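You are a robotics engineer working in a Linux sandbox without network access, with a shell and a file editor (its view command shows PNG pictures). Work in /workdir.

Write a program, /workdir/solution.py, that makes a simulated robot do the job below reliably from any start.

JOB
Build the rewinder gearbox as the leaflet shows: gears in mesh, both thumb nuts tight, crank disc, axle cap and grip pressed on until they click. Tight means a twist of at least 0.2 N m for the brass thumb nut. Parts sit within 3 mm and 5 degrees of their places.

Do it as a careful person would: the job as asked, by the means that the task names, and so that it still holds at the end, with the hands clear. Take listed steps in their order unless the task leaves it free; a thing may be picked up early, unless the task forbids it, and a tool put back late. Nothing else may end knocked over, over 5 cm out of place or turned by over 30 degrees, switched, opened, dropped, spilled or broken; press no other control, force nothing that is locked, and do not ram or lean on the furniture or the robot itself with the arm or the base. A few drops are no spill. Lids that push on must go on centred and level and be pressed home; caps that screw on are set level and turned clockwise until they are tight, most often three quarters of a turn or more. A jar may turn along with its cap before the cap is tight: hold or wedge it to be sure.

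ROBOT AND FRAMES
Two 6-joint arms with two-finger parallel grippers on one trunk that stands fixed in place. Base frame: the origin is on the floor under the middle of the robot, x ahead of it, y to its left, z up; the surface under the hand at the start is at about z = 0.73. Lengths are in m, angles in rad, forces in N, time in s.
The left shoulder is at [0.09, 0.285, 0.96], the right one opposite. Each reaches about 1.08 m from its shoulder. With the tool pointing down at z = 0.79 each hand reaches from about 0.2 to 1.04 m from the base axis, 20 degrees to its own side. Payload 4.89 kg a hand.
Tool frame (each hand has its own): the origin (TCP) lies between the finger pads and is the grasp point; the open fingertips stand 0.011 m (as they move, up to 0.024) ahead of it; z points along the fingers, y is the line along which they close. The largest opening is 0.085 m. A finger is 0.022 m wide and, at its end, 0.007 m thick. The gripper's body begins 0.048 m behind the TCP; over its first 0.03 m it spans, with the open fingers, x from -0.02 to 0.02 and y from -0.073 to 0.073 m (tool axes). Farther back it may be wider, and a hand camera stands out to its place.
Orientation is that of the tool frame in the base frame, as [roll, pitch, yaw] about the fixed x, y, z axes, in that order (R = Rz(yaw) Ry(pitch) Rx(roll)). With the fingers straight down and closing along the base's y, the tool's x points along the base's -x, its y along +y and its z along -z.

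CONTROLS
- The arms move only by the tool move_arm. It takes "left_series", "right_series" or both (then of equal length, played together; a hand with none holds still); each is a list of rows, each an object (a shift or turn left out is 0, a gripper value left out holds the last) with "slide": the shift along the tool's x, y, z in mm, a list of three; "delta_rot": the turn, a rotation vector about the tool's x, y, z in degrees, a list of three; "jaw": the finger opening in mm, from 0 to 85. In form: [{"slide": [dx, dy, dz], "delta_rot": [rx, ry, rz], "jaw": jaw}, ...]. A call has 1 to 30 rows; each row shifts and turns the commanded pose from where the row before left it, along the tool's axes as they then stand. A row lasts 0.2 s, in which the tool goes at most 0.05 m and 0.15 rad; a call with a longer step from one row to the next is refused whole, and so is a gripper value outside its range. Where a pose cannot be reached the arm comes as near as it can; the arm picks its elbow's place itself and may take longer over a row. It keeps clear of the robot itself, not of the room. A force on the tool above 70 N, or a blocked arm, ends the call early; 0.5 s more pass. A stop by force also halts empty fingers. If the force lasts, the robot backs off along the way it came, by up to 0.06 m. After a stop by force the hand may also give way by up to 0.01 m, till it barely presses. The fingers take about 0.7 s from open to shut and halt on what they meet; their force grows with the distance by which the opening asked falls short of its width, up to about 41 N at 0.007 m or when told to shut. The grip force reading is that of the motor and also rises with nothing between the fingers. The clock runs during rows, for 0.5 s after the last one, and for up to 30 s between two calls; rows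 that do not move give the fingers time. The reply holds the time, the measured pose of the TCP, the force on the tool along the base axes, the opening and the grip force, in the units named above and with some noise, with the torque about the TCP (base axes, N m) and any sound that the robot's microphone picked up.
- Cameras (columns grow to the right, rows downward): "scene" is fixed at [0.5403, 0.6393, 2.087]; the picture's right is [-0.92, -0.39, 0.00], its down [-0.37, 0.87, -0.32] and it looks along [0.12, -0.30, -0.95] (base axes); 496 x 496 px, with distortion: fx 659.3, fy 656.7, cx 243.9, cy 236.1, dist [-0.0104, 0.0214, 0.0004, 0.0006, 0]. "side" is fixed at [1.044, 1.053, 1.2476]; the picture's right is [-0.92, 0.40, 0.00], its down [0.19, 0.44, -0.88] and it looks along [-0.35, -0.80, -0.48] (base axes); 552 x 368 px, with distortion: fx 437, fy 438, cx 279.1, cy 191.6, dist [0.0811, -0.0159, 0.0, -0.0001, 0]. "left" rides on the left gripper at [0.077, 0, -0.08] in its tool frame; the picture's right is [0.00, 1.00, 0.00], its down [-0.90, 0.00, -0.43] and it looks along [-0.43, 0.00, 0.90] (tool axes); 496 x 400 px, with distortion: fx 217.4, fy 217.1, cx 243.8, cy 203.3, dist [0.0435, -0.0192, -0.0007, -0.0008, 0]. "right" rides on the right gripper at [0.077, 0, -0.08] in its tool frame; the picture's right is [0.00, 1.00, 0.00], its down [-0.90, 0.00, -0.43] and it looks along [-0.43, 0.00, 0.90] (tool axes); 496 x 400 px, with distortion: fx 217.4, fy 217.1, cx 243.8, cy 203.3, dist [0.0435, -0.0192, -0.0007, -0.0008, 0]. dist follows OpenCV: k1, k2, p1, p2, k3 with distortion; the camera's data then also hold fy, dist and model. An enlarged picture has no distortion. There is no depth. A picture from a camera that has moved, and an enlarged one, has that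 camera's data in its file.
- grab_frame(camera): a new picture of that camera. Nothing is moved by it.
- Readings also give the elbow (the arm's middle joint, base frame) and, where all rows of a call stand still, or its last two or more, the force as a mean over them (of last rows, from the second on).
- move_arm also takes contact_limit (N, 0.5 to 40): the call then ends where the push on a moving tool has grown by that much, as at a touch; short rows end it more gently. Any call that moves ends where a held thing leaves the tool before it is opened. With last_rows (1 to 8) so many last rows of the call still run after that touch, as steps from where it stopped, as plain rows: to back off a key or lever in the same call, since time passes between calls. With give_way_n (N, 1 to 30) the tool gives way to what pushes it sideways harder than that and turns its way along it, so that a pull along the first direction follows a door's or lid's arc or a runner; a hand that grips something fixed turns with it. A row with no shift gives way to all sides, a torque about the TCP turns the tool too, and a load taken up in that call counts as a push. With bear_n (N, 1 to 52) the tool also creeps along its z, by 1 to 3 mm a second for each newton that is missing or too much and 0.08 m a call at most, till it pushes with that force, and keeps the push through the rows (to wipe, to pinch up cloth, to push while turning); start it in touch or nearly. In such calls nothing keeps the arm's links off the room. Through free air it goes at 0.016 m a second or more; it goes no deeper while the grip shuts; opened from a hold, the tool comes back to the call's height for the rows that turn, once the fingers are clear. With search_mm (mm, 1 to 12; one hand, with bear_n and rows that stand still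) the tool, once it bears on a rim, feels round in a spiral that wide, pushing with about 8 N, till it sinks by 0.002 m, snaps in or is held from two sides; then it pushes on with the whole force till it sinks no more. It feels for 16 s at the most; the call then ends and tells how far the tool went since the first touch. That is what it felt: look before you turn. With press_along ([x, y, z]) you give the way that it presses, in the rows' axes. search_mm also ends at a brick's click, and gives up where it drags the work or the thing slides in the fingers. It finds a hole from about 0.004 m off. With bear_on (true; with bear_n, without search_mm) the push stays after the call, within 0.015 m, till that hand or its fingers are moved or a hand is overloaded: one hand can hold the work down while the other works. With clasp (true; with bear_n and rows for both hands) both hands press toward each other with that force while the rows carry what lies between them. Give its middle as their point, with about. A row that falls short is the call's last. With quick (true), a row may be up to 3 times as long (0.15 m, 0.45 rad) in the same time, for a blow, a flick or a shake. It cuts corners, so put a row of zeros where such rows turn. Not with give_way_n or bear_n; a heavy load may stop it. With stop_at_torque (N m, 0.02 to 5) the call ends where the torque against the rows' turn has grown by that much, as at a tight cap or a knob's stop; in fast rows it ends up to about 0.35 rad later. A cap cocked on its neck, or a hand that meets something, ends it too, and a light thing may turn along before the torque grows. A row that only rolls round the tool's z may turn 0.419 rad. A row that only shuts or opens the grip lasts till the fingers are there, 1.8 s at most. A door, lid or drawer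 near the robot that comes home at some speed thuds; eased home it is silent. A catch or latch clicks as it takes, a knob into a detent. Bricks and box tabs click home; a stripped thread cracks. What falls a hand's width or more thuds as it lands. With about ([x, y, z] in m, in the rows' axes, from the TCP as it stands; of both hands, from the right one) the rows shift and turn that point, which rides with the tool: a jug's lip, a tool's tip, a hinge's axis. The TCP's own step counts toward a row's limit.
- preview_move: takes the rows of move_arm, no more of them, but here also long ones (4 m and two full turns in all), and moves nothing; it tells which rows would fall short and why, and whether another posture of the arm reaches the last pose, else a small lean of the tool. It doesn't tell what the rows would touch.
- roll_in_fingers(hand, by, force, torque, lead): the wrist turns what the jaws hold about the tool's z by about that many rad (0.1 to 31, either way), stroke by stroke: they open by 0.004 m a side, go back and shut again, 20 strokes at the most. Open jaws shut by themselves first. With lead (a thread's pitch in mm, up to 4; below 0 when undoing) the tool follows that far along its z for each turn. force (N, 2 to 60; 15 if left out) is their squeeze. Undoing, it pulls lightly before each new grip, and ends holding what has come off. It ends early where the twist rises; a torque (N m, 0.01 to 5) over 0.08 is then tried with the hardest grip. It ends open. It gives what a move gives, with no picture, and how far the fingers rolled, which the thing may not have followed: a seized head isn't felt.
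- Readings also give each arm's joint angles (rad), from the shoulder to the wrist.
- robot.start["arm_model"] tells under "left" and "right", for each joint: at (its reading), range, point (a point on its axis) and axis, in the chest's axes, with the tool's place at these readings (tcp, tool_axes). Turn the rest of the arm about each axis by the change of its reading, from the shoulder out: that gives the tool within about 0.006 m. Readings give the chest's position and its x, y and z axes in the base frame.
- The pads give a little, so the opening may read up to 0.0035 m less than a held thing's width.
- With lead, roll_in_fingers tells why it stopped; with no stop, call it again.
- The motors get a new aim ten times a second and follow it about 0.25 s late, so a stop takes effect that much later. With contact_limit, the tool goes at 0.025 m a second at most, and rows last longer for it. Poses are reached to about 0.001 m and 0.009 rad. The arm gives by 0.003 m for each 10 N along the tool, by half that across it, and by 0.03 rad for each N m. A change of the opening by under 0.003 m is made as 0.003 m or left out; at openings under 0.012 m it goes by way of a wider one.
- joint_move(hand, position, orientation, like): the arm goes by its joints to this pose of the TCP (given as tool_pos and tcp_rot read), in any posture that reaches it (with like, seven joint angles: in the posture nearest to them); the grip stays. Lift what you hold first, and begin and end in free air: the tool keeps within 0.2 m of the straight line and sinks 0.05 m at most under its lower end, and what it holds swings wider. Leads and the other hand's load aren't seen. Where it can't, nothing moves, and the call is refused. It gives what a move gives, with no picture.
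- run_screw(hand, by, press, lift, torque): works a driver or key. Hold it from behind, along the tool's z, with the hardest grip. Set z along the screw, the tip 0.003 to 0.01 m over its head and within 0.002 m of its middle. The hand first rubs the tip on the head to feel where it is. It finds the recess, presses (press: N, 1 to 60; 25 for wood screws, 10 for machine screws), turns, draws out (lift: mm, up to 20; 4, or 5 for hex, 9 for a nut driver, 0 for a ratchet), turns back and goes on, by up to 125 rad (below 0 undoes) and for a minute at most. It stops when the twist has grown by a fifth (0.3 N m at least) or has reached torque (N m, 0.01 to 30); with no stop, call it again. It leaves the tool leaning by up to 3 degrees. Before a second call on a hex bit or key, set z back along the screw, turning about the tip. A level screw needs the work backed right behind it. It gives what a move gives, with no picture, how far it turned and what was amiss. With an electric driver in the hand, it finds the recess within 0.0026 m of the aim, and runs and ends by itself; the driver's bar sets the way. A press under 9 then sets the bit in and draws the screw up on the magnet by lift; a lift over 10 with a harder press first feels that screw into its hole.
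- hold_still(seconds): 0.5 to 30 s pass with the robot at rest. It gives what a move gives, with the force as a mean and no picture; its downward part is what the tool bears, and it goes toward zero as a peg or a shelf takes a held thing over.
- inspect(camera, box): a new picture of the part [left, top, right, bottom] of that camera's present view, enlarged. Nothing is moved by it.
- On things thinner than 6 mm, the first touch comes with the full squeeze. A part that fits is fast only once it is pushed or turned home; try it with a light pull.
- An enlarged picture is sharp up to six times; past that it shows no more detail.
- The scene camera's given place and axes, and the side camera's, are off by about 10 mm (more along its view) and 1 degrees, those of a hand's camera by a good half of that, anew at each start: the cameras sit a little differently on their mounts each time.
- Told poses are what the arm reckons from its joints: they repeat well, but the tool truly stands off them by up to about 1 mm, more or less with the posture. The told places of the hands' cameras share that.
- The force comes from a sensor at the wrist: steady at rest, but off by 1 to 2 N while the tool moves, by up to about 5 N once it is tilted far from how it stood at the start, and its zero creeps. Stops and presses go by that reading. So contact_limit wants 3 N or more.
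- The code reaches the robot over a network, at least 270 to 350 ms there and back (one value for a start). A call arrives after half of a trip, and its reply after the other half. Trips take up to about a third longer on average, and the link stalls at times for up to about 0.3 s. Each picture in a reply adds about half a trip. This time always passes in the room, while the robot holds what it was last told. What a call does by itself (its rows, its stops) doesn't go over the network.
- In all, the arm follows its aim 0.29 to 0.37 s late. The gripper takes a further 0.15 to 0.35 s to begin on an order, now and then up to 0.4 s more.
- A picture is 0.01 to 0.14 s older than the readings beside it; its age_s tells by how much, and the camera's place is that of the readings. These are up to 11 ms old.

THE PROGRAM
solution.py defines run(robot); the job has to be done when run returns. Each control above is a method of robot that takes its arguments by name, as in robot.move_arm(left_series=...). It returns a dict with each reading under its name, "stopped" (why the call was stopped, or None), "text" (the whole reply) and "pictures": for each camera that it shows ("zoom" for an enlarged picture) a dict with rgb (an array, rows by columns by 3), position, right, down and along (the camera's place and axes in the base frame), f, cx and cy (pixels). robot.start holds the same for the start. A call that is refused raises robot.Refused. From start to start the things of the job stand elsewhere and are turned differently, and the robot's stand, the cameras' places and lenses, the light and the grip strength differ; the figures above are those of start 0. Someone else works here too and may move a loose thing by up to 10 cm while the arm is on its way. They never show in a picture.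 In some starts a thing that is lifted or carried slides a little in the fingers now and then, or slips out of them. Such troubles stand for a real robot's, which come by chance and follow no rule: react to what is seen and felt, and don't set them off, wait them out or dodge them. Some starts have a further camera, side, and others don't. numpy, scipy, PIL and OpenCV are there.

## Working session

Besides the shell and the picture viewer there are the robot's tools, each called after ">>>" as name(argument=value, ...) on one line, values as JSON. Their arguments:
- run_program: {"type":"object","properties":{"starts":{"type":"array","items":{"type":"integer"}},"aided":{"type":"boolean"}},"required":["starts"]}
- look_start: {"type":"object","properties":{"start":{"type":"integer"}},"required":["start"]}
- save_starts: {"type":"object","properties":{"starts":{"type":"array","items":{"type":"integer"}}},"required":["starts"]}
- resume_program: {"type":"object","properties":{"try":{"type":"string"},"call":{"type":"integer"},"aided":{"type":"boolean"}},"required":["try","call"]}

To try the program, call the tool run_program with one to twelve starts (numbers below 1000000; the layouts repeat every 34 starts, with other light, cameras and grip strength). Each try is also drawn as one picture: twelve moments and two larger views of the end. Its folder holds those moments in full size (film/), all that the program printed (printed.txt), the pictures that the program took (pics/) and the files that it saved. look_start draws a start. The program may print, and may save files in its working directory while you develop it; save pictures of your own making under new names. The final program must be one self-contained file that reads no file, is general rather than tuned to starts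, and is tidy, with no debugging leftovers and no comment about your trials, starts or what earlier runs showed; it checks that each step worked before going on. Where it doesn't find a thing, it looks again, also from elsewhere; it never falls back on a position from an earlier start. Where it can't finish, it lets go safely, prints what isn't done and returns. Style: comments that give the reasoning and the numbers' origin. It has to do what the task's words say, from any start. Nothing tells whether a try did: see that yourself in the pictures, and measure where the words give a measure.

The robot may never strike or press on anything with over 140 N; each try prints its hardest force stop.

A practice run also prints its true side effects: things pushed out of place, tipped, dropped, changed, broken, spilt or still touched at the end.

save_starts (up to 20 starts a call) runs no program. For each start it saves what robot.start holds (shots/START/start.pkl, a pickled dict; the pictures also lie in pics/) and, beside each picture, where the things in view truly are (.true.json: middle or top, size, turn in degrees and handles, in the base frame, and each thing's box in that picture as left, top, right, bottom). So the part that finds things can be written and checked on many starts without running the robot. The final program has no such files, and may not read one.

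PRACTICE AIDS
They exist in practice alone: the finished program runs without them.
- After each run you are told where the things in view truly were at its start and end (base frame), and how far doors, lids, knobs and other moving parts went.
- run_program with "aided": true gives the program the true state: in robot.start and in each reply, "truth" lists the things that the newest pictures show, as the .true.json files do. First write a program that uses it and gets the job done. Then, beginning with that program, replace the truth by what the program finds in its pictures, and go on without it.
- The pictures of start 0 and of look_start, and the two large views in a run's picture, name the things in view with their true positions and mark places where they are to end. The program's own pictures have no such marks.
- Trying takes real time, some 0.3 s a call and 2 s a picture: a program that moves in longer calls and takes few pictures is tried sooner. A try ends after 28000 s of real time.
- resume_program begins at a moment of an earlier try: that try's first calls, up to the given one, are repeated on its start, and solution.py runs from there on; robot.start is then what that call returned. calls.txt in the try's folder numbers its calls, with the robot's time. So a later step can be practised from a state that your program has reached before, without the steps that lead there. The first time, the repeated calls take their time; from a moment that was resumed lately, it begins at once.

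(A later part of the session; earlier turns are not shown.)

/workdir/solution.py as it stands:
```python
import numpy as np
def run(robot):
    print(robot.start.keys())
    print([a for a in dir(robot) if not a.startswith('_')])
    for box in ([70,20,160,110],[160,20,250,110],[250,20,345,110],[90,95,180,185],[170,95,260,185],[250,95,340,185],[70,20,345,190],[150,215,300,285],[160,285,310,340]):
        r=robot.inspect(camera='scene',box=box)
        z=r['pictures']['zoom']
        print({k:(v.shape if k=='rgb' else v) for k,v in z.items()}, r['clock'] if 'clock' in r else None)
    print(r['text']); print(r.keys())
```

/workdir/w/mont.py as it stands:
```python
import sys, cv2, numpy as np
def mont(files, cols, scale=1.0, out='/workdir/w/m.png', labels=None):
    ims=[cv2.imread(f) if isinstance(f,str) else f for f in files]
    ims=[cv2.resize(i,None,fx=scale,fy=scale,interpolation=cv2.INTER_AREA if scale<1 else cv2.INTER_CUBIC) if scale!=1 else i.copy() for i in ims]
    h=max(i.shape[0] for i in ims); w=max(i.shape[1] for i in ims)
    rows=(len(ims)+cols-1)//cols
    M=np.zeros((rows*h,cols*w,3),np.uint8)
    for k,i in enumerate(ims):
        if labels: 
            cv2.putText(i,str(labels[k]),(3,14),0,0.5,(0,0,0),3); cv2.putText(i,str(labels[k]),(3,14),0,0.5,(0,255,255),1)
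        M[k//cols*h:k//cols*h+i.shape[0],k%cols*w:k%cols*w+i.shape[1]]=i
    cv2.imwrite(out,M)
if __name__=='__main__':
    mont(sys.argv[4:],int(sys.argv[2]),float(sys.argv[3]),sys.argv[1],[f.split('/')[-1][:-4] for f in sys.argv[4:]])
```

```bash
cd /workdir; python3 w/mont.py w/m.png 2 1.8 runs/003_start25/pics/00[8-9]_*.png runs/003_start25/pics/000_left.png runs/003_start25/pics/000_side.png; python3 - <<'E'
import json,pickle,numpy as np
for s in range(34):
    th=json.load(open(f'shots/{s}/pics/000_scene.true.json'))['things']
    P=np.array([t['centre'] for t in th])
    d=pickle.load(open(f'shots/{s}/start.pkl','rb'))
    dl=np.hypot(P[:,0]-0.06,P[:,1]-0.42); dr=np.hypot(P[:,0]-0.06,P[:,1]+0.42)
    print(s,'L max %.2f (%s) R base %.2f'%(dl.max(),th[dl.argmax()]['name'],dr[0]), d['left_tool_pos'],d['right_tool_pos'],d['left_tcp_rot'], d['pictures']['scene']['position'],d['pictures']['scene']['f'],d['pictures']['side']['position'], d['pictures']['left']['f'],d['pictures']['left']['rgb'].shape)
E
```

```text
0 L max 0.92 (train gear) R base 1.01 [0.5952, 0.4022, 1.0012] [0.5544, -0.0857, 1.0044] [3.142, 0.0, 3.142] [0.5403 0.6393 2.087 ] 659.3 [1.044  1.053  1.2476] 217.4 (400, 496, 3)
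1 L max 1.06 (train gear) R base 0.99 [0.6402, 0.28, 0.9853] [0.5292, -0.1846, 1.0313] [3.142, 0.0, -3.141] [0.7569 0.3692 1.7494] 528.1 [1.2724 0.8318 1.053 ] 217.4 (400, 496, 3)
2 L max 0.98 (train gear) R base 1.00 [0.4458, 0.4739, 0.9967] [0.5974, -0.0905, 1.0337] [3.141, 0.0, 3.141] [0.3414 0.2953 1.749 ] 462.8 [-0.0115 -0.0993  1.2538] 217.4 (400, 496, 3)
3 L max 1.04 (train gear) R base 1.05 [0.4039, 0.4346, 1.0823] [0.5605, 0.0256, 1.03] [-3.142, -0.002, -3.142] [0.507  0.4926 1.7964] 569.5 [0.9412 1.2709 1.1497] 217.4 (400, 496, 3)
4 L max 0.98 (train gear) R base 1.00 [0.498, 0.4371, 1.0066] [0.5585, -0.0462, 1.0722] [-3.142, 0.0, 3.141] [0.5566 0.5339 1.8167] 559.6 [0.7733 1.2501 1.242 ] 217.4 (400, 496, 3)
5 L max 1.02 (train gear) R base 1.05 [0.5064, 0.4157, 0.9975] [0.557, -0.0624, 1.018] [-3.141, 0.0, -3.141] [0.2717 0.3645 2.0692] 683.4 [-0.0583 -0.0525  1.0584] 217.4 (400, 496, 3)
6 L max 0.89 (train gear) R base 1.01 [0.4882, 0.4851, 1.0876] [0.56, -0.0246, 0.9902] [-3.142, 0.0, 3.142] [0.6327 0.6267 1.7251] 574.4 [1.0754 1.0591 1.2019] 217.4 (400, 496, 3)
7 L max 0.97 (train gear) R base 1.01 [0.5207, 0.5059, 1.0306] [0.5592, -0.0349, 1.016] [3.141, 0.0, 3.14] [0.4795 0.5    1.7956] 469.1 [0.6572 1.247  1.2524] 217.4 (400, 496, 3)
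8 L max 0.95 (train gear) R base 1.06 [0.4658, 0.4478, 0.9955] [0.5592, 0.032, 0.9901] [-3.14, -0.002, -3.14] [0.6257 0.682  1.6969] 576.1 [0.9717 1.1326 1.2028] 217.4 (400, 496, 3)
9 L max 0.98 (train gear) R base 1.03 [0.578, 0.4653, 1.0612] [0.5442, -0.1317, 1.0271] [-3.14, 0.0, 3.142] [0.8319 0.1994 1.8068] 505.4 [1.0236 1.0587 1.2444] 217.4 (400, 496, 3)
10 L max 0.96 (train gear) R base 1.09 [0.401, 0.5724, 0.9797] [0.557, 0.0606, 1.0219] [-3.141, 0.0, 3.142] [0.5159 0.5269 1.7836] 573.5 [0.9457 1.2909 1.1375] 217.4 (400, 496, 3)
11 L max 0.98 (train gear) R base 1.02 [0.4056, 0.4688, 1.0234] [0.56, 0.0123, 1.018] [3.141, 0.0, 3.141] [0.502  0.6798 1.7628] 547.5 [0.6616 1.2959 1.1035] 217.4 (400, 496, 3)
12 L max 1.02 (train gear) R base 1.07 [0.4351, 0.4854, 1.0404] [0.56, -0.0095, 1.0196] [-3.142, 0.0, 3.141] [0.682  0.6812 1.7892] 515.6 [0.8383 1.2718 1.2146] 217.4 (400, 496, 3)
13 L max 1.00 (train gear) R base 1.01 [0.5768, 0.3326, 1.0736] [0.5559, -0.0727, 1.0678] [-3.141, 0.0, 3.141] [0.7546 0.5654 1.7192] 580.3 [ 0.0805 -0.183   1.149 ] 217.4 (400, 496, 3)
14 L max 0.94 (train gear) R base 1.00 [0.495, 0.3671, 1.0234] [0.5561, -0.0688, 1.0413] [3.141, -0.002, -3.142] [0.7433 0.4656 1.8048] 534.4 [0.8829 1.1886 1.1919] 217.4 (400, 496, 3)
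15 L max 0.97 (train gear) R base 1.06 [0.5089, 0.5136, 1.0681] [0.5595, -0.003, 1.0273] [-3.141, -0.002, 3.141] [0.5409 0.6066 1.814 ] 461.3 [0.9614 1.2792 1.1959] 217.4 (400, 496, 3)
16 L max 1.00 (train gear) R base 1.01 [0.6069, 0.526, 1.0197] [0.5535, -0.0858, 0.9938] [3.142, 0.0, 3.141] [0.3605 0.3089 1.7354] 510.4 [0.8021 1.1191 1.2745] 217.4 (400, 496, 3)
17 L max 0.95 (train gear) R base 1.01 [0.5473, 0.4762, 1.0442] [0.646, -0.1091, 0.9889] [3.142, 0.0, 3.142] [0.7566 0.611  1.7524] 503.8 [1.0827 1.0693 1.2448] 217.4 (400, 496, 3)
18 L max 0.95 (train gear) R base 1.06 [0.4582, 0.3856, 1.08] [0.56, -0.0225, 1.0026] [3.142, 0.0, -3.142] [0.5852 0.4529 1.8032] 465.5 [1.0068 1.2369 1.0934] 217.4 (400, 496, 3)
19 L max 1.01 (train gear) R base 1.01 [0.5173, 0.4313, 1.0546] [0.5591, -0.0427, 1.0244] [-3.141, 0.0, 3.141] [0.6501 0.6154 1.7384] 523.0 [0.7615 1.1639 1.1886] 217.4 (400, 496, 3)
20 L max 0.98 (train gear) R base 1.04 [0.478, 0.4088, 1.0008] [0.5466, -0.1233, 1.0388] [-3.141, 0.0, 3.141] [0.7441 0.1864 1.7966] 473.1 [1.1126 1.0199 1.1847] 217.4 (400, 496, 3)
21 L max 0.88 (train gear) R base 1.01 [0.5549, 0.5233, 1.0203] [0.558, 0.0534, 1.051] [3.142, 0.0, -3.141] [0.4349 0.3587 1.6964] 540.2 [ 0.0666 -0.0317  1.2265] 217.4 (400, 496, 3)
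22 L max 1.05 (train gear) R base 1.01 [0.5259, 0.312, 1.0509] [0.5534, -0.0891, 1.0494] [3.141, 0.0, -3.142] [0.6287 0.3915 1.7864] 486.8 [-0.0472  0.0742  1.1623] 217.4 (400, 496, 3)
23 L max 1.03 (train gear) R base 1.02 [0.6324, 0.4711, 0.9829] [0.5533, -0.0898, 1.0757] [3.141, 0.002, 3.14] [0.7207 0.209  1.8038] 473.2 [1.1714 1.0398 1.1387] 217.4 (400, 496, 3)
24 L max 0.99 (train gear) R base 1.06 [0.4844, 0.5106, 0.9958] [0.4702, 0.0612, 1.0824] [-3.142, -0.002, -3.141] [0.7005 0.8025 1.776 ] 540.0 [0.9378 1.3379 1.0754] 217.4 (400, 496, 3)
25 L max 1.01 (train gear) R base 1.01 [0.5489, 0.3866, 0.9963] [0.5467, -0.1229, 1.0327] [3.141, -0.002, 3.141] [0.5954 0.4581 1.7963] 588.3 [0.8697 1.161  1.1075] 217.4 (400, 496, 3)
26 L max 0.96 (train gear) R base 1.01 [0.504, 0.5246, 1.0553] [0.5597, -0.0329, 1.0342] [3.14, 0.004, -3.14] [0.4508 0.4734 1.7774] 522.3 [0.9666 1.2169 1.0488] 217.4 (400, 496, 3)
27 L max 0.96 (train gear) R base 1.01 [0.4729, 0.4306, 1.0486] [0.613, -0.0047, 1.0] [-3.141, 0.0, -3.141] [0.6278 0.6739 1.7752] 481.9 [1.2706 1.4638 1.1742] 217.4 (400, 496, 3)
28 L max 0.96 (train gear) R base 1.01 [0.5309, 0.4799, 1.0264] [0.5594, -0.0339, 0.9932] [-3.141, 0.0, -3.141] [0.7893 0.2239 1.7741] 471.0 [0.9486 1.5341 1.1732] 217.4 (400, 496, 3)
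29 L max 0.98 (train gear) R base 1.01 [0.5249, 0.3508, 1.032] [0.5476, -0.1201, 1.0035] [-3.141, 0.0, -3.14] [0.5639 0.1989 1.7727] 568.5 [0.9883 1.0342 1.2419] 217.4 (400, 496, 3)
30 L max 0.97 (train gear) R base 1.06 [0.4407, 0.4399, 1.0687] [0.5598, 0.015, 1.0109] [-3.14, 0.0, 3.14] [0.6774 0.6363 1.7399] 523.6 [0.7603 1.2118 1.1729] 217.4 (400, 496, 3)
31 L max 1.03 (train gear) R base 1.06 [0.6299, 0.4969, 1.037] [0.5986, -0.1023, 1.0683] [-3.141, 0.0, -3.14] [0.6912 0.4223 1.8362] 539.0 [1.1229 1.1191 1.2601] 217.4 (400, 496, 3)
32 L max 0.97 (train gear) R base 1.06 [0.508, 0.6012, 1.0087] [0.5598, -0.0247, 1.033] [3.142, 0.0, 3.14] [0.663  0.7036 1.7952] 591.5 [0.6789 1.3347 1.0829] 217.4 (400, 496, 3)
33 L max 0.97 (train gear) R base 1.05 [0.5116, 0.4863, 1.0694] [0.5601, 0.02, 0.9901] [-3.141, 0.0, -3.141] [0.6122 0.5599 1.8007] 486.0 [1.029  1.2359 1.1445] 217.4 (400, 496, 3)
```

View /workdir/w/m.png

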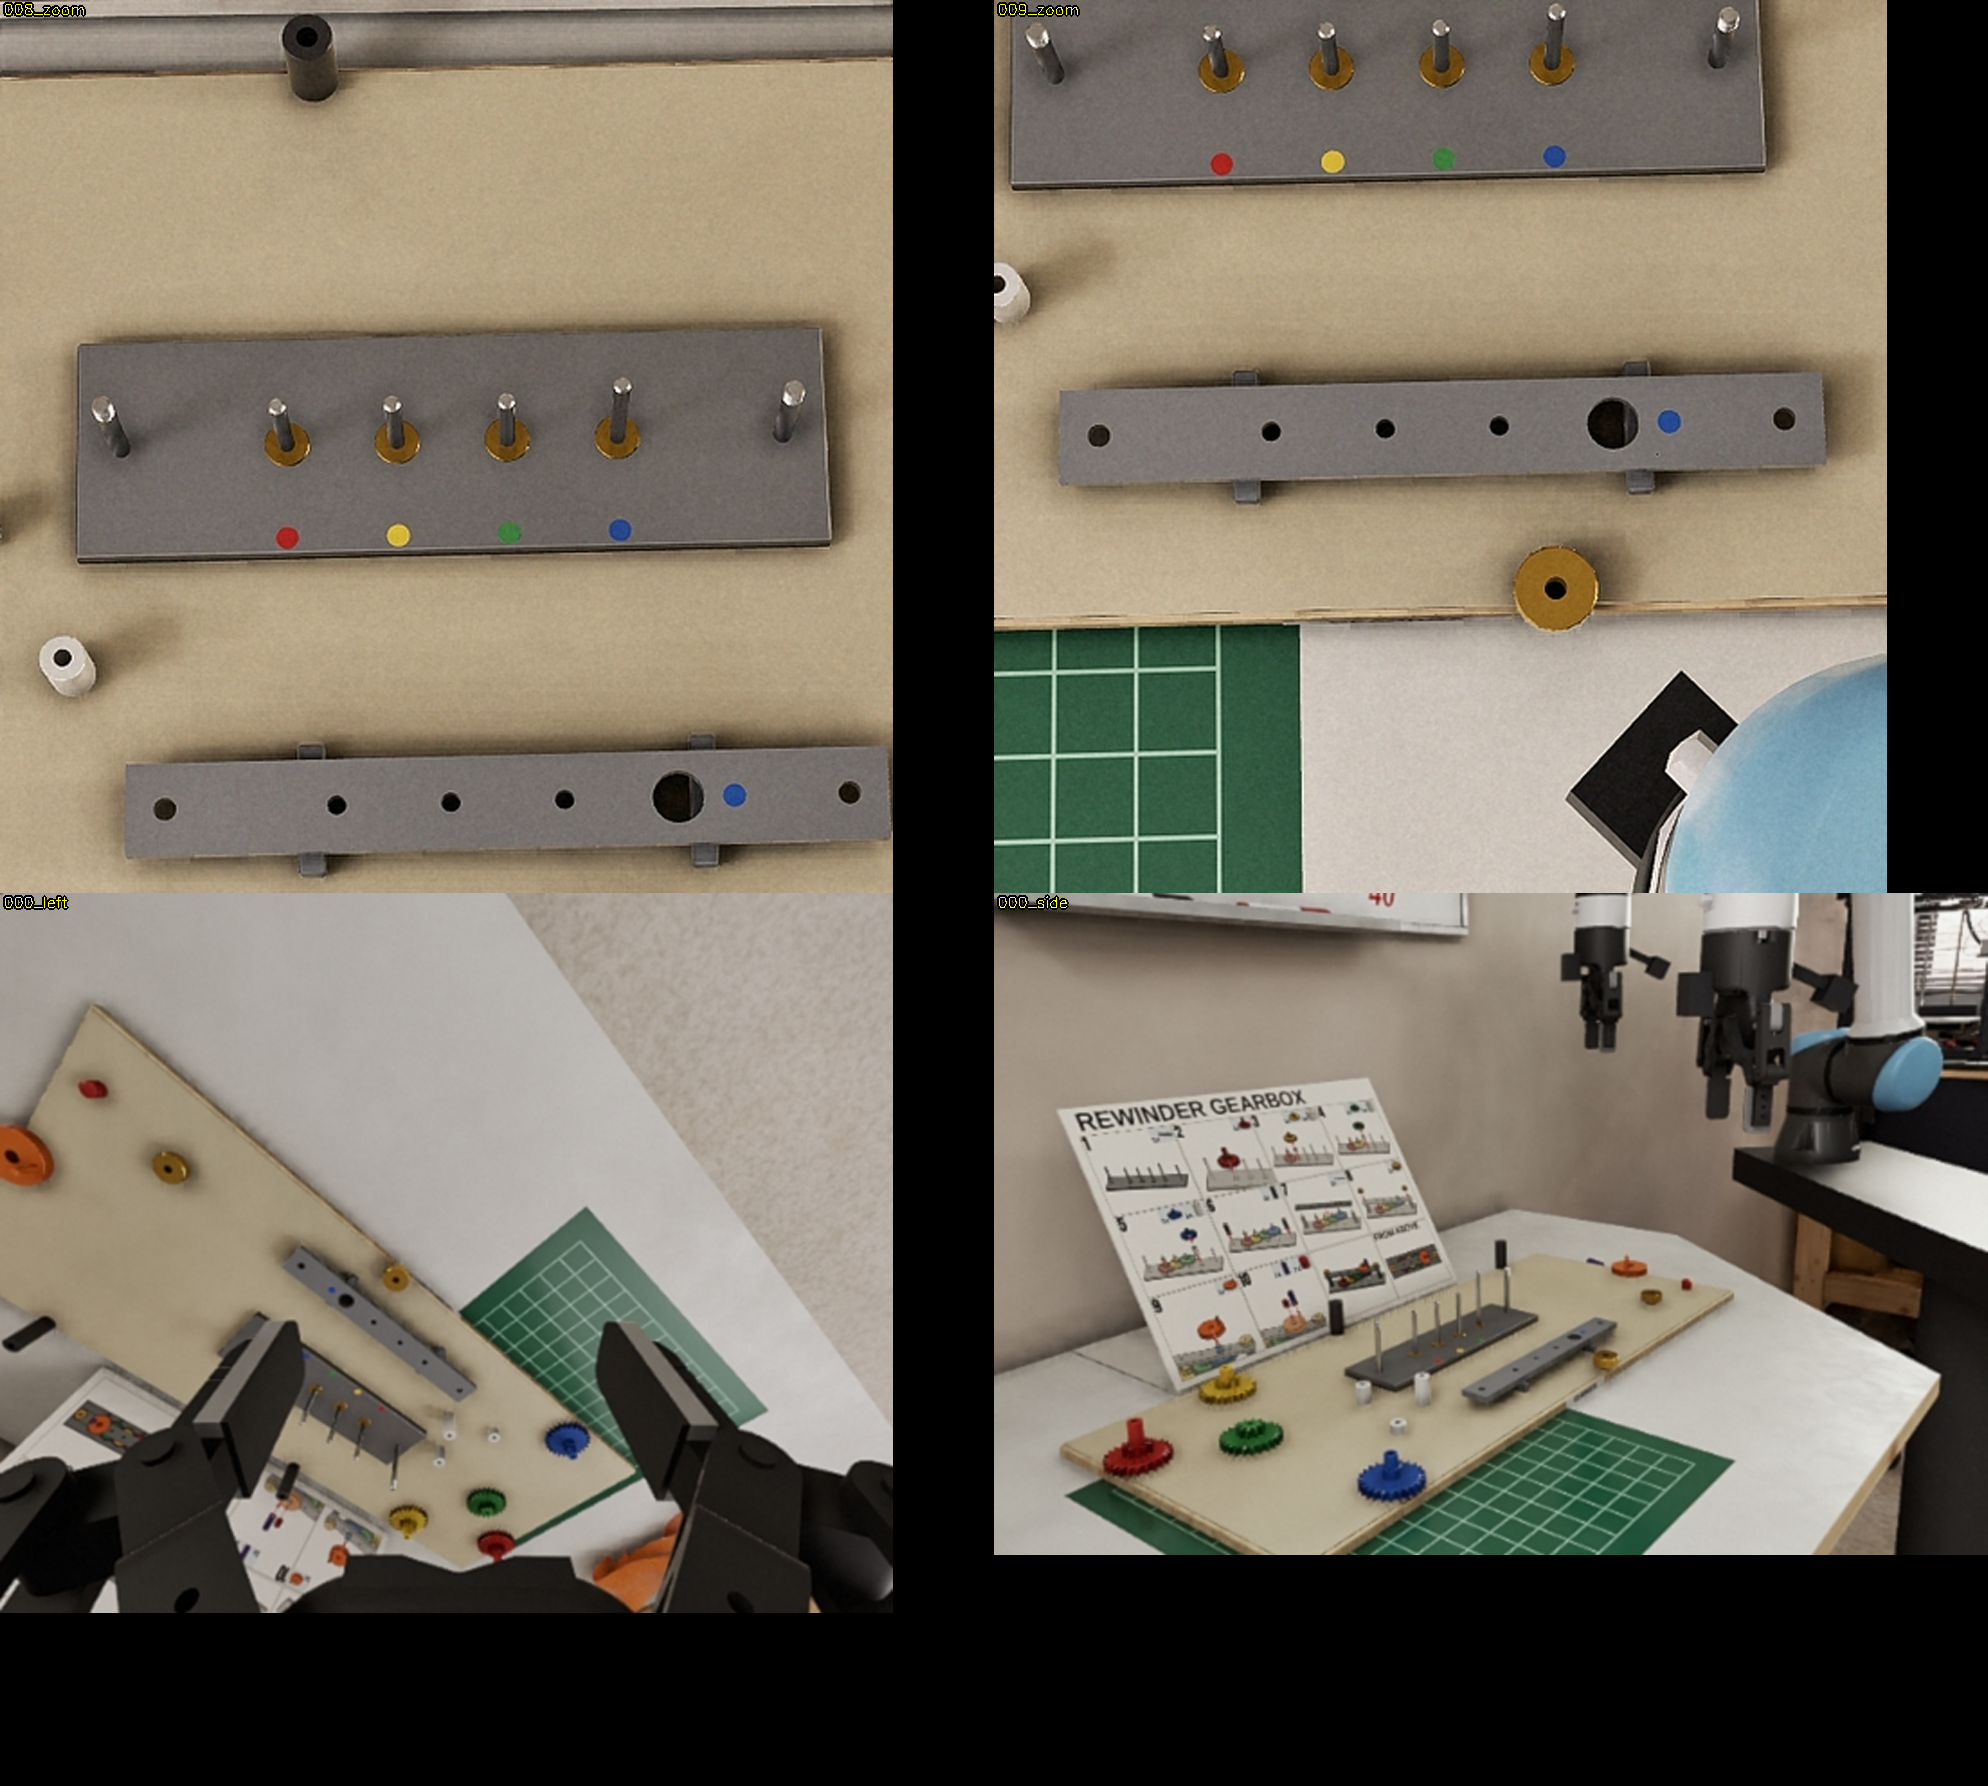

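```bash
cd /workdir; mkdir -p x; cat > x/lib0.py <<'E'
import numpy as np, time, pickle, cv2
from scipy.spatial.transform import Rotation as Rot
np.set_printoptions(precision=4,suppress=True,linewidth=200)
def rv(v): return Rot.from_rotvec(v).as_matrix()
def lg(R): return Rot.from_matrix(R).as_rotvec()
def down(yaw,lean=0.0):
    # camera on the side opposite to heading yaw; lean>0: fingers point toward heading (camera goes down)
    return rv([0,0,yaw])@np.diag([-1.,1,-1])@rv([0,-lean,0])
class Arm:
    def __init__(s,robot,side='left'):
        s.r=robot; s.side=side; s.take(robot.start); s.cp=s.p.copy(); s.cR=s.R.copy()
    def take(s,d):
        s.d=d; k=s.side
        s.p=np.array(d[k+'_tool_pos']); s.R=Rot.from_euler('xyz',d[k+'_tcp_rot']).as_matrix()
        s.F=np.array(d[k+'_wrist_force']); s.M=np.array(d[k+'_moment']); s.w=d[k+'_width']; s.q=np.array(d[k+'_joint angles'])
    def rows(s,rows,**kw):
        d=s.r.move_arm(**{s.side+'_series':rows},**kw); s.take(d)
        for r in rows:
            s.cp=s.cp+s.cR@np.array(r.get('slide',[0,0,0]))/1000; s.cR=s.cR@rv(np.radians(r.get('delta_rot',[0,0,0])))
        if d['stopped'] or any(k in kw for k in('bear_n','give_way_n')): s.cp=s.p.copy(); s.cR=s.R.copy()
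        return d
    def go(s,p,R=None,jaw=None,step=0.045,still=0,**kw):
        p=np.array(p,float); R=s.cR if R is None else R
        w=lg(s.cR.T@R); n=max(1,int(np.ceil(max(np.linalg.norm(p-s.cp)/step,np.linalg.norm(w)/0.14))))
        rows=[]; Rk=s.cR; dp=(p-s.cp)/n
        for i in range(n):
            r={'slide':list(map(float,Rk.T@dp*1000)),'delta_rot':list(map(float,np.degrees(w/n)))}
            if jaw is not None: r['jaw']=jaw
            rows.append(r); Rk=Rk@rv(w/n)
        rows+=[{'slide':[0,0,0]}]*still
        for i in range(0,len(rows),30): d=s.rows(rows[i:i+30],**kw)
        return d
    def jaw(s,j): return s.rows([{'jaw':j}])
def proj(c,P):
    v=np.atleast_2d(P)-c['position']; z=v@c['along']
    return np.c_[c['cx']+c['f']*(v@c['right'])/z, c['cy']+c['f']*(v@c['down'])/z]
E
cat x/lib0.py > solution.py; cat >> solution.py <<'E'
def run(robot):
    import os; print(os.getcwd())
    print(robot.start['truth'])
    a=Arm(robot)
    def rep(tag,d,t):
        print(tag,'real %.2f'%(time.time()-t),'clock',d.get('clock'),'err',(a.p-a.cp)*1000,lg(a.cR.T@a.R),'F',a.F,a.M,'w',a.w,'stop',d['stopped'],list(d['pictures']))
    t=time.time(); d=a.go([0.7,0.3,0.95],down(-np.pi/4)); rep('go',d,t); print(d['text']); print(d.keys())
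    t=time.time(); d=a.rows([{'slide':[0,0,0]}]); rep('still',d,t)
    t=time.time(); d=a.rows([{'slide':[0,0,0]}]*3); rep('still',d,t); print(d['text'])
    for i in range(6):
        t=time.time(); d=a.rows([{'slide':[0.3,0,0]}]); rep('small',d,t)
    t=time.time(); d=robot.hold_still(seconds=5); a.take(d); rep('hold',d,t)
    t=time.time(); d=robot.grab_frame(camera='left'); print(time.time()-t,d['text'],{k:v for k,v in d['pictures']['left'].items() if k!='rgb'}, a.p,a.R)
    t=time.time(); d=robot.inspect(camera='left',box=[200,200,283,283]); print(time.time()-t,d['text'],{k:(v if k!='rgb' else v.shape) for k,v in d['pictures']['zoom'].items()})
    t=time.time(); d=robot.inspect(camera='left',box=[200.5,200.5,240.5,220]); print(time.time()-t,d['text'],{k:(v if k!='rgb' else v.shape) for k,v in d['pictures']['zoom'].items()})
    t=time.time(); d=robot.inspect(camera='left',box=[0,0,496,400]); print(time.time()-t,d['text'],{k:(v if k!='rgb' else v.shape) for k,v in d['pictures']['zoom'].items()})
    # the gripper from the side camera and the other hand
    a.go([0.62,0.12,0.95],down(0))
    b=Arm(robot,'right')
    b.go([0.62,-0.15,1.0],rv([np.radians(65),0,0])@down(np.pi/2))
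    for yaw,j in ((0,85),(0,14),(np.pi/2,85),(np.pi/2,14),(np.pi/2,50),(np.pi/2,0),(np.pi/2,30),(np.pi/2,70)):
        a.go([0.62,0.12,0.95],down(yaw)); t=time.time(); d=a.jaw(j); rep('jaw',d,t)
        c=robot.grab_frame(camera='right')['pictures']['right'] if j==85 and yaw==0 else c
        u=proj(c,[0.62,0.12,1.02])[0]
        robot.inspect(camera='right',box=[int(u[0]-90),int(u[1]-90),int(u[0]+90),int(u[1]+90)])
    print(robot.preview_move(left_series=[{'slide':[0,-600,100]}])['text'])
E
```

```text
(no output)
```

>>> run_program(starts=[25], aided=true)

```text
start 25: the program ran to its end; ended at 60 s after 42 calls; force stops 0; side effects: none; picture: runs/004_start25/film.png
truly, at the start (base frame, m): gearbox base middle [0.801, 0.26, 0.777], turned -135.0 degrees; train gear middle [1.066, 0.46, 0.76], turned 139.0 degrees; short gear spacer middle [0.86, 0.445, 0.746], turned 19.0 degrees; train gear middle [1.015, 0.341, 0.755], turned -51.0 degrees; medium gear spacer middle [0.89, 0.382, 0.751], turned 164.0 degrees; train gear middle [0.981, 0.443, 0.75], turned -59.0 degrees; tall gear spacer middle [0.836, 0.393, 0.755], turned 153.0 degrees; train gear middle [0.867, 0.532, 0.755], turned 35.0 degrees; gearbox pillar middle [0.92, 0.202, 0.761], turned -41.0 degrees; gearbox pillar middle [0.707, -0.011, 0.761], turned -100.0 degrees; gearbox bridge middle [0.709, 0.33, 0.754], turned -135.0 degrees; brass thumb nut middle [0.651, 0.342, 0.748], turned 30.0 degrees; brass thumb nut middle [0.549, 0.162, 0.748], turned 136.0 degrees; crank disc middle [0.541, 0.037, 0.756], turned 61.0 degrees; axle cap middle [0.491, 0.119, 0.749], turned 106.0 degrees; crank grip middle [0.572, -0.023, 0.736], turned -153.0 degrees
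truly, at the end (base frame, m): gearbox base middle [0.801, 0.26, 0.777], turned -135.0 degrees; train gear middle [1.066, 0.46, 0.76], turned 139.0 degrees; short gear spacer middle [0.86, 0.445, 0.746], turned 19.0 degrees; train gear middle [1.015, 0.341, 0.755], turned -51.0 degrees; medium gear spacer middle [0.89, 0.382, 0.751], turned 164.0 degrees; train gear middle [0.981, 0.443, 0.75], turned -59.0 degrees; tall gear spacer middle [0.836, 0.393, 0.755], turned 153.0 degrees; train gear middle [0.867, 0.532, 0.755], turned 35.0 degrees; gearbox pillar middle [0.92, 0.202, 0.761], turned -41.0 degrees; gearbox pillar middle [0.707, -0.011, 0.761], turned -100.0 degrees; gearbox bridge middle [0.709, 0.33, 0.754], turned -135.0 degrees; brass thumb nut middle [0.651, 0.342, 0.748], turned 30.0 degrees; brass thumb nut middle [0.549, 0.162, 0.748], turned 136.0 degrees; crank disc middle [0.541, 0.037, 0.756], turned 61.0 degrees; axle cap middle [0.491, 0.119, 0.749], turned 106.0 degrees; crank grip middle [0.572, -0.023, 0.736], turned -153.0 degrees
 array([ 0.6377, -0.6399,  0.4289]), 'along': array([ 0.3069, -0.2996, -0.9034]), 'f': 217.4, 'cx': 243.8, 'cy': 203.3, 'fy': 217.1, 'dist': array([ 0.0435, -0.0192, -0.0007, -0.0008,  0.    ]), 'model': 'radial', 'age_s': 0.024} [0.6991 0.3015 0.95  ] [[-0.7084  0.7058  0.0011]
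 [ 0.7058  0.7084  0.004 ]
 [ 0.002   0.0036 -1.    ]]
0.6160025596618652 4.77 times; it has an f, cx and cy of its own {'position': array([0.6445, 0.3551, 1.0301]), 'right': array([0.7066, 0.7076, 0.0053]), 'down': array([ 0.6376, -0.6399,  0.4289]), 'along': array([ 0.307 , -0.2996, -0.9034]), 'f': 1036.5, 'cx': 258.9, 'cy': 15.6, 'age_s': 0.055, 'rgb': (394, 496, 3)}
0.5911500453948975 12.42 times; it has an f, cx and cy of its own {'position': array([0.6445, 0.3551, 1.0301]), 'right': array([0.7066, 0.7076, 0.0053]), 'down': array([ 0.6376, -0.6399,  0.4289]), 'along': array([ 0.307 , -0.2996, -0.9034]), 'f': 2699.1, 'cx': 536.7, 'cy': 110.5, 'age_s': 0.034, 'rgb': (394, 496, 3)}
0.6259117126464844 0.99 times; it has an f, cx and cy of its own {'position': array([0.6445, 0.3551, 1.0301]), 'right': array([0.7066, 0.7076, 0.0053]), 'down': array([ 0.6377, -0.6399,  0.4289]), 'along': array([ 0.3069, -0.2997, -0.9034]), 'f': 214.2, 'cx': 243.7, 'cy': 199.9, 'age_s': 0.042, 'rgb': (394, 496, 3)}
jaw real 0.83 clock 29.5 err [0.2 0.1 0.4] [ 0.0016  0.002  -0.0036] F [ 0.2  0.1 -0.2] [-0.01  0.04  0.  ] w 0.0851 stop None []
jaw real 1.36 clock 33.8 err [ 0.3 -0.1  0.7] [ 0.0036  0.002  -0.0036] F [-0.4  0.6 -0.2] [-0.08 -0.03  0.01] w 0.0137 stop None []
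jaw real 1.54 clock 40.2 err [-0.1 -0.2  0.3] [-0.0006  0.     -0.0038] F [-0.2 -0.3 -0.7] [ 0.04 -0.02  0.01] w 0.0848 stop None []
jaw real 1.35 clock 44.1 err [ 0.  -0.4  0.6] [-0.0006  0.002  -0.0038] F [-0.6 -0.5 -0.4] [ 0.08 -0.06 -0.01] w 0.014 stop None []
jaw real 1.44 clock 47.6 err [ 0.7 -0.3  0.3] [-0.0006  0.002  -0.0038] F [-0.1 -0.5 -0.7] [0.06 0.   0.01] w 0.0501 stop None []
jaw real 1.33 clock 51.5 err [ 0.5 -0.2  0.3] [ 0.0004  0.002  -0.0018] F [-0.4 -0.4 -0.5] [ 0.05 -0.03  0.02] w 0.0 stop None []
jaw real 1.31 clock 55.2 err [0.3 0.1 0.5] [ 0.0016  0.003  -0.0038] F [-0.3 -0.4 -0.5] [ 0.05 -0.02  0.01] w 0.03 stop None []
jaw real 1.58 clock 58.9 err [0.5 0.  0.1] [ 0.0016  0.003  -0.0038] F [-0.2 -0.4 -0.5] [ 0.06 -0.01  0.01] w 0.07 stop None []
left hand would fall short: row 1 (row 1: joint 3 at its end (1 is at the shoulder); short by 0.308 m and 0.0 rad; no clear posture reaches the last pose from here)
```

```bash
cd /workdir; cut -c1-420 runs/004_start25/printed.txt | head -70; ls runs/004_start25/pics; python3 w/mont.py w/m.png 4 1.0 $(ls runs/004_start25/pics/*zoom.png | tail -8)
```

```text
/workdir/runs/004_start25
[{'name': 'gearbox base', 'centre': [0.801, 0.26, 0.777], 'size': [0.236, 0.07, 0.07], 'yaw': -135.0, 'tilt': 0, 'foot_top_z': [0.742, 0.812]}, {'name': 'train gear', 'centre': [1.066, 0.46, 0.76], 'size': [0.051, 0.051, 0.036], 'yaw': 139.0, 'tilt': 0, 'foot_top_z': [0.742, 0.778]}, {'name': 'short gear spacer', 'centre': [0.86, 0.445, 0.746], 'size': [0.014, 0.014, 0.009], 'yaw': 19.0, 'tilt': 0, 'foot_top_z': [0.7
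go real 1.60 clock 2.1 err [ 0.1 -0.7  0. ] [-0.0036  0.004   0.0002] F [0.6 0.3 0. ] [-0.06  0.07  0.  ] w 0.0851 stop None []
clock: 2.1
left_tool_pos: [0.7001, 0.2993, 0.95]
left_tcp_rot: [3.138, -0.004, 2.356]
left_wrist_force: [0.6, 0.3, 0.0]
left_moment: [-0.06, 0.07, 0.0]
left_width: 0.0851
left_grasp_force: 0.1
left_joint angles: [-0.019, 0.431, 0.0, 1.545, 1.974, 1.576, -0.805]
left_elbow: [0.2368, 0.4161, 1.346]
right_tool_pos: [0.5467, -0.1229, 1.0327]
right_tcp_rot: [-3.141, 0.0, 3.141]
right_wrist_force: [0.0, 0.2, -0.1]
right_moment: [-0.02, 0.0, -0.01]
right_width: 0.0851
right_grasp_force: 0.1
right_joint angles: [0.311, 0.18, 0.0, 1.658, 1.838, 1.571, 0.311]
right_elbow: [0.1301, -0.3899, 1.3781]
left joints allow a turn about the tool's z of: [2.094, -3.84]
chest position: [0.0004, -0.0001, 0.9599]
chest axes: [[1.0, -0.0001, -0.0001], [0.0001, 1.0, 0.0], [0.0001, 0.0, 1.0]]
dict_keys(['stopped', 'text', 'clock', 'left_tool_pos', 'left_tcp_rot', 'left_wrist_force', 'left_moment', 'left_width', 'left_grasp_force', 'left_joint angles', 'left_elbow', 'right_tool_pos', 'right_tcp_rot', 'right_wrist_force', 'right_moment', 'right_width', 'right_grasp_force', 'right_joint angles', 'right_elbow', "left joints allow a turn about the tool's z of", 'chest position', 'chest axes', 'truth', 'picture
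still real 0.91 clock 3.4 err [ 0.4 -0.4  0.1] [-0.0036  0.002  -0.0018] F [0.3 0.5 0. ] [-0.09  0.07  0.  ] w 0.0851 stop None []
still real 1.18 clock 5.1 err [ 0.4 -0.4  0.1] [-0.0036  0.002  -0.0018] F [ 0.4  0.5 -0.2] [-0.09  0.06 -0.01] w 0.0851 stop None []
clock: 5.1
left_tool_pos: [0.7004, 0.2996, 0.9501]
left_tcp_rot: [3.138, -0.002, 2.358]
left_wrist_force: [0.4, 0.5, -0.2]
left_mean force: [0.36, 0.35, 0.08]
left_moment: [-0.09, 0.06, -0.01]
left_width: 0.0851
left_grasp_force: 0.0
left_joint angles: [-0.021, 0.429, 0.0, 1.545, 1.976, 1.574, -0.803]
left_elbow: [0.2369, 0.417, 1.346]
right_tool_pos: [0.5467, -0.1228, 1.0327]
right_tcp_rot: [-3.141, 0.0, 3.141]
right_wrist_force: [0.3, -0.1, 0.1]
right_mean force: [0.04, 0.02, 0.02]
right_moment: [0.01, 0.04, 0.0]
right_width: 0.0851
right_grasp_force: 0.0
right_joint angles: [0.311, 0.18, 0.0, 1.658, 1.838, 1.571, 0.311]
right_elbow: [0.1301, -0.3899, 1.3781]
left joints allow a turn about the tool's z of: [2.094, -3.84]
chest position: [0.0003, -0.0001, 0.9599]
chest axes: [[1.0, 0.0, 0.0], [0.0, 1.0, 0.0], [0.0, 0.0, 1.0]]
small real 1.12 clock 6.4 err [ 0.6121 -0.6121  0.1   ] [-0.0036  0.002  -0.0018] F [0.3 0.5 0.2] [-0.09  0.06  0.01] w 0.0851 stop None []
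small real 0.88 clock 7.7 err [0.0243 0.1757 0.2   ] [-0.0036  0.002  -0.0018] F [-0.4  0.2 -0.3] [-0.02 -0.04  0.  ] w 0.0851 stop None []
small real 0.87 clock 8.9 err [ 0.2364 -0.0364  0.2   ] [-0.0036  0.002  -0.0018] F [ 0.1  0.1 -0.1] [-0.03  0.04  0.  ] w 0.0851 stop None []
small real 0.91 clock 10.2 err [ 0.4485 -0.2485  0.2   ] [-0.0036  0.002  -0.0018] F [-0.1  0.5  0.1] [-0.08  0.    0.  ] w 0.0851 stop None []
small real 1.10 clock 11.4 err [ 0.6607 -0.4607  0.2   ] [-0.0036  0.002  -0.0018] F [0.  0.4 0. ] [-0.06  0.01  0.  ] w 0.0851 stop None []
small real 0.80 clock 12.7 err [0.3728 0.2272 0.    ] [-0.0036  0.002  -0.0018] F [0.  0.  0.2] [-0.02  0.03  0.  ] w 0.0851 stop None []
hold real 3.81 clock 18.6 err [0.3728 0.2272 0.    ] [-0.0036  0.002  -0.0018] F [-0.1  0.   0.1] [0.   0.01 0.  ] w 0.0851 stop None []
0.8080470561981201 taken {'position': array([0.6445, 0.3551, 1.0301]), 'right': array([0.7066, 0.7076, 0.0053]), 'down': array([ 0.6377, -0.6399,  0.4289]), 'along': array([ 0.3069, -0.2996, -0.9034]), 'f': 217.4, 'cx': 243.8, 'cy': 203.3, 'fy': 217.1, 'dist': array([ 0.0435, -0.0192, -0.0007, -0.0008,  0.    ]), 'model': 'radial', 'age_s': 0.024} [0.6991 0.3015 0.95  ] [[-0.7084  0.7058  0.0011]
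 [ 0.7058  0.7084  0.004 ]
 [ 0.002   0.0036 -1.    ]]
0.6160025596618652 4.77 times; it has an f, cx and cy of its own {'position': array([0.6445, 0.3551, 1.0301]), 'right': array([0.7066, 0.7076, 0.0053]), 'down': array([ 0.6376, -0.6399,  0.4289]), 'along': array([ 0.307 , -0.2996, -0.9034]), 'f': 1036.5, 'cx': 258.9, 'cy': 15.6, 'age_s': 0.055, 'rgb': (394, 496, 3)}
0.5911500453948975 12.42 times; it has an f, cx and cy of its own {'position': array([0.6445, 0.3551, 1.0301]), 'right': array([0.7066, 0.7076, 0.0053]), 'down': array([ 0.6376, -0.6399,  0.4289]), 'along': array([ 0.307 , -0.2996, -0.9034]), 'f': 2699.1, 'cx': 536.7, 'cy': 110.5, 'age_s': 0.034, 'rgb': (394, 496, 3)}
0.6259117126464844 0.99 times; it has an f, cx and cy of its own {'position': array([0.6445, 0.3551, 1.0301]), 'right': array([0.7066, 0.7076, 0.0053]), 'down': array([ 0.6377, -0.6399,  0.4289]), 'along': array([ 0.3069, -0.2997, -0.9034]), 'f': 214.2, 'cx': 243.7, 'cy': 199.9, 'age_s': 0.042, 'rgb': (394, 496, 3)}
jaw real 0.83 clock 29.5 err [0.2 0.1 0.4] [ 0.0016  0.002  -0.0036] F [ 0.2  0.1 -0.2] [-0.01  0.04  0.  ] w 0.0851 stop None []
jaw real 1.36 clock 33.8 err [ 0.3 -0.1  0.7] [ 0.0036  0.002  -0.0036] F [-0.4  0.6 -0.2] [-0.08 -0.03  0.01] w 0.0137 stop None []
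jaw real 1.54 clock 40.2 err [-0.1 -0.2  0.3] [-0.0006  0.     -0.0038] F [-0.2 -0.3 -0.7] [ 0.04 -0.02  0.01] w 0.0848 stop None []
jaw real 1.35 clock 44.1 err [ 0.  -0.4  0.6] [-0.0006  0.002  -0.0038] F [-0.6 -0.5 -0.4] [ 0.08 -0.06 -0.01] w 0.014 stop None []
jaw real 1.44 clock 47.6 err [ 0.7 -0.3  0.3] [-0.0006  0.002  -0.0038] F [-0.1 -0.5 -0.7] [0.06 0.   0.01] w 0.0501 stop None []
jaw real 1.33 clock 51.5 err [ 0.5 -0.2  0.3] [ 0.0004  0.002  -0.0018] F [-0.4 -0.4 -0.5] [ 0.05 -0.03  0.02] w 0.0 stop None []
jaw real 1.31 clock 55.2 err [0.3 0.1 0.5] [ 0.0016  0.003  -0.0038] F [-0.3 -0.4 -0.5] [ 0.05 -0.02  0.01] w 0.03 stop None []
jaw real 1.58 clock 58.9 err [0.5 0.  0.1] [ 0.0016  0.003  -0.0038] F [-0.2 -0.4 -0.5] [ 0.06 -0.01  0.01] w 0.07 stop None []
left hand would fall short: row 1 (row 1: joint 3 at its end (1 is at the shoulder); short by 0.308 m and 0.0 rad; no clear posture reaches the last pose from here)
000_left.json
000_left.png
000_right.json
000_right.png
000_scene.json
000_scene.png
000_side.json
000_side.png
014_left.json
014_left.png
015_zoom.json
015_zoom.png
016_zoom.json
016_zoom.png
017_zoom.json
017_zoom.png
023_right.json
023_right.png
024_zoom.json
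024_zoom.png
028_zoom.json
028_zoom.png
032_zoom.json
032_zoom.png
035_zoom.json
035_zoom.png
039_zoom.json
039_zoom.png
043_zoom.json
043_zoom.png
046_zoom.json
046_zoom.png
050_zoom.json
050_zoom.png
```

View /workdir/w/m.png

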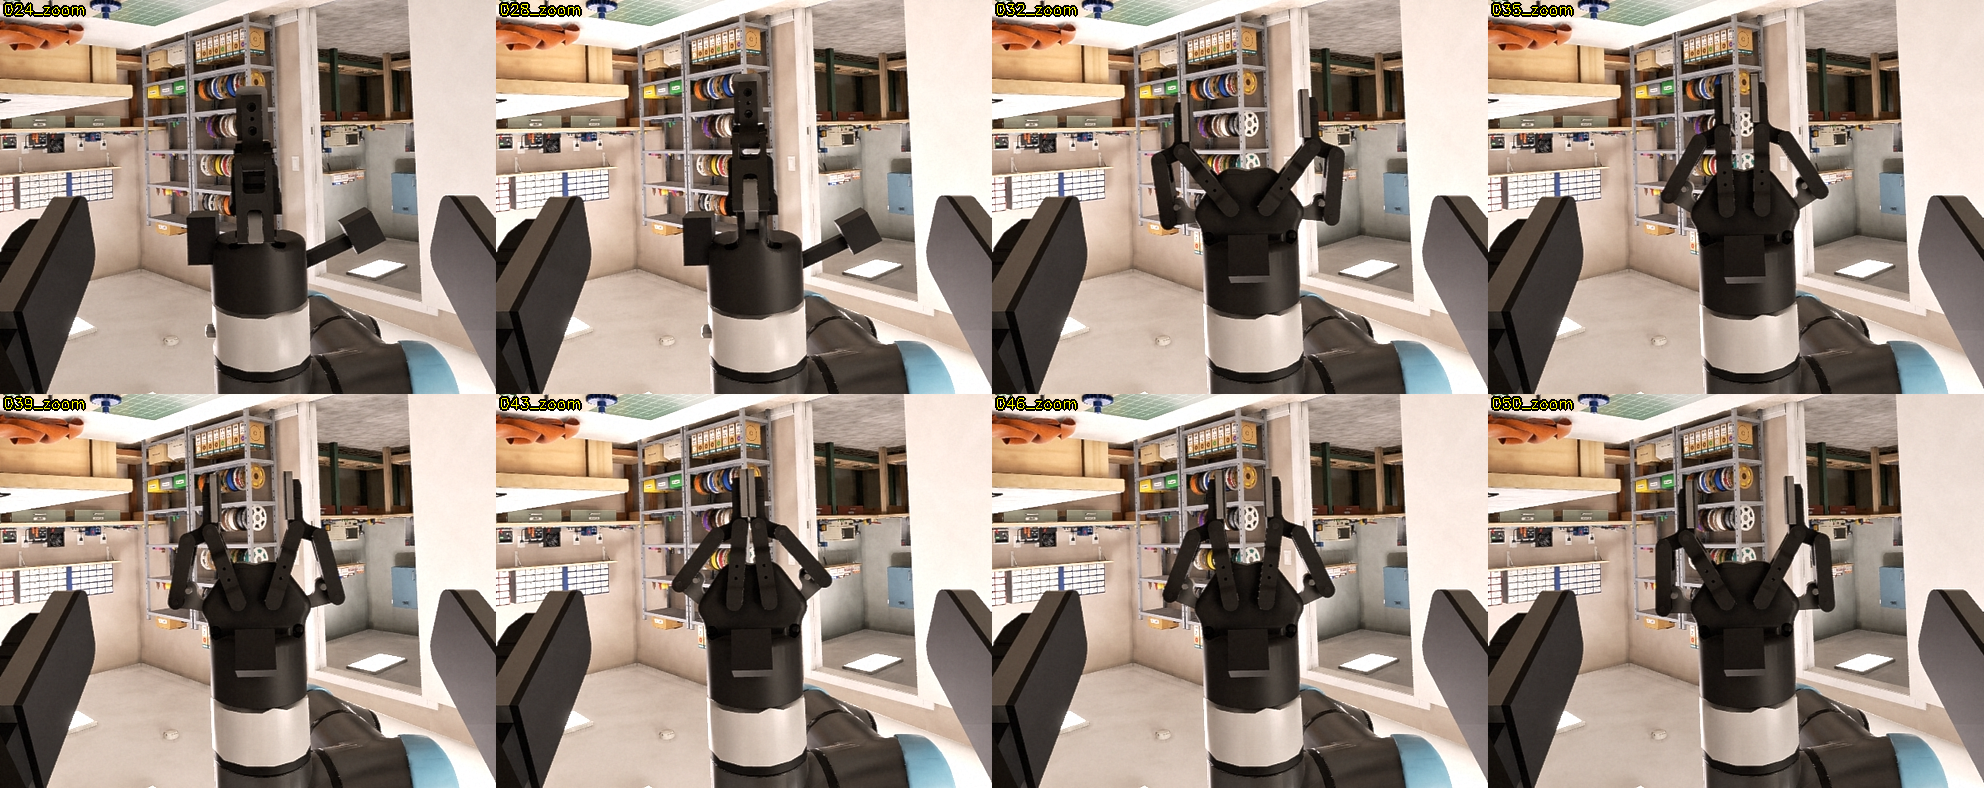

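```bash
cd /workdir; cat x/lib0.py > solution.py; cat >> solution.py <<'E'
def zoom(robot,a,P,half=52):
    c=dict(position=a.p+a.R@[0.077,0,-0.08],right=a.R[:,1],down=a.R@[-0.9026,0,-0.4305],along=a.R@[-0.4305,0,0.9026],f=217.4,cx=243.8,cy=203.3)
    u=proj(c,P)[0]; 
    return robot.inspect(camera='left',box=[u[0]-half,u[1]-half*0.79,u[0]+half,u[1]+half*0.79])['pictures']['zoom']
def run(robot):
    a=Arm(robot)
    B=np.array([0.801,0.26,0.742]); ex=np.array([-1,-1,0])/2**.5; ey=np.array([1,-1,0])/2**.5
    T=B-0.028*ey+[0,0,0.008]
    a.go(T+[0,0,0.2],down(-np.pi/4)); a.go(T+[0,0,0.11],still=3)
    log=[]
    for ax in range(3):
        for i in range(14):
            s=[0,0,0]; s[ax]=0.25 if i<9 else -0.25
            d=a.rows([{'slide':s}])
            c=robot.inspect(camera='left',box=[200,170,290,240])['pictures']['zoom']
            log.append((a.cp.copy(),a.cR.copy(),a.p.copy(),a.R.copy(),a.q.copy(),c))
    pickle.dump(log,open('log.pkl','wb'))
E
```

```text
(no output)
```

>>> run_program(starts=[25])

```text
start 25: the program ran to its end; ended at 82 s after 86 calls; force stops 0; side effects: none; picture: runs/005_start25/film.png
truly, at the start (base frame, m): gearbox base middle [0.801, 0.26, 0.777], turned -135.0 degrees; train gear middle [1.066, 0.46, 0.76], turned 139.0 degrees; short gear spacer middle [0.86, 0.445, 0.746], turned 19.0 degrees; train gear middle [1.015, 0.341, 0.755], turned -51.0 degrees; medium gear spacer middle [0.89, 0.382, 0.751], turned 164.0 degrees; train gear middle [0.981, 0.443, 0.75], turned -59.0 degrees; tall gear spacer middle [0.836, 0.393, 0.755], turned 153.0 degrees; train gear middle [0.867, 0.532, 0.755], turned 35.0 degrees; gearbox pillar middle [0.92, 0.202, 0.761], turned -41.0 degrees; gearbox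 pillar middle [0.707, -0.011, 0.761], turned -100.0 degrees; gearbox bridge middle [0.709, 0.33, 0.754], turned -135.0 degrees; brass thumb nut middle [0.651, 0.342, 0.748], turned 30.0 degrees; brass thumb nut middle [0.549, 0.162, 0.748], turned 136.0 degrees; crank disc middle [0.541, 0.037, 0.756], turned 61.0 degrees; axle cap middle [0.491, 0.119, 0.749], turned 106.0 degrees; crank grip middle [0.572, -0.023, 0.736], turned -153.0 degrees
truly, at the end (base frame, m): gearbox base middle [0.801, 0.26, 0.777], turned -135.0 degrees; train gear middle [1.066, 0.46, 0.76], turned 139.0 degrees; short gear spacer middle [0.86, 0.445, 0.746], turned 19.0 degrees; train gear middle [1.015, 0.341, 0.755], turned -51.0 degrees; medium gear spacer middle [0.89, 0.382, 0.751], turned 164.0 degrees; train gear middle [0.981, 0.443, 0.75], turned -59.0 degrees; tall gear spacer middle [0.836, 0.393, 0.755], turned 153.0 degrees; train gear middle [0.867, 0.532, 0.755], turned 35.0 degrees; gearbox pillar middle [0.92, 0.202, 0.761], turned -41.0 degrees; gearbox pillar middle [0.707, -0.011, 0.761], turned -100.0 degrees; gearbox bridge middle [0.709, 0.33, 0.754], turned -135.0 degrees; brass thumb nut middle [0.651, 0.342, 0.748], turned 30.0 degrees; brass thumb nut middle [0.549, 0.162, 0.748], turned 136.0 degrees; crank disc middle [0.541, 0.037, 0.756], turned 61.0 degrees; axle cap middle [0.491, 0.119, 0.749], turned 106.0 degrees; crank grip middle [0.572, -0.023, 0.736], turned -153.0 degrees
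```

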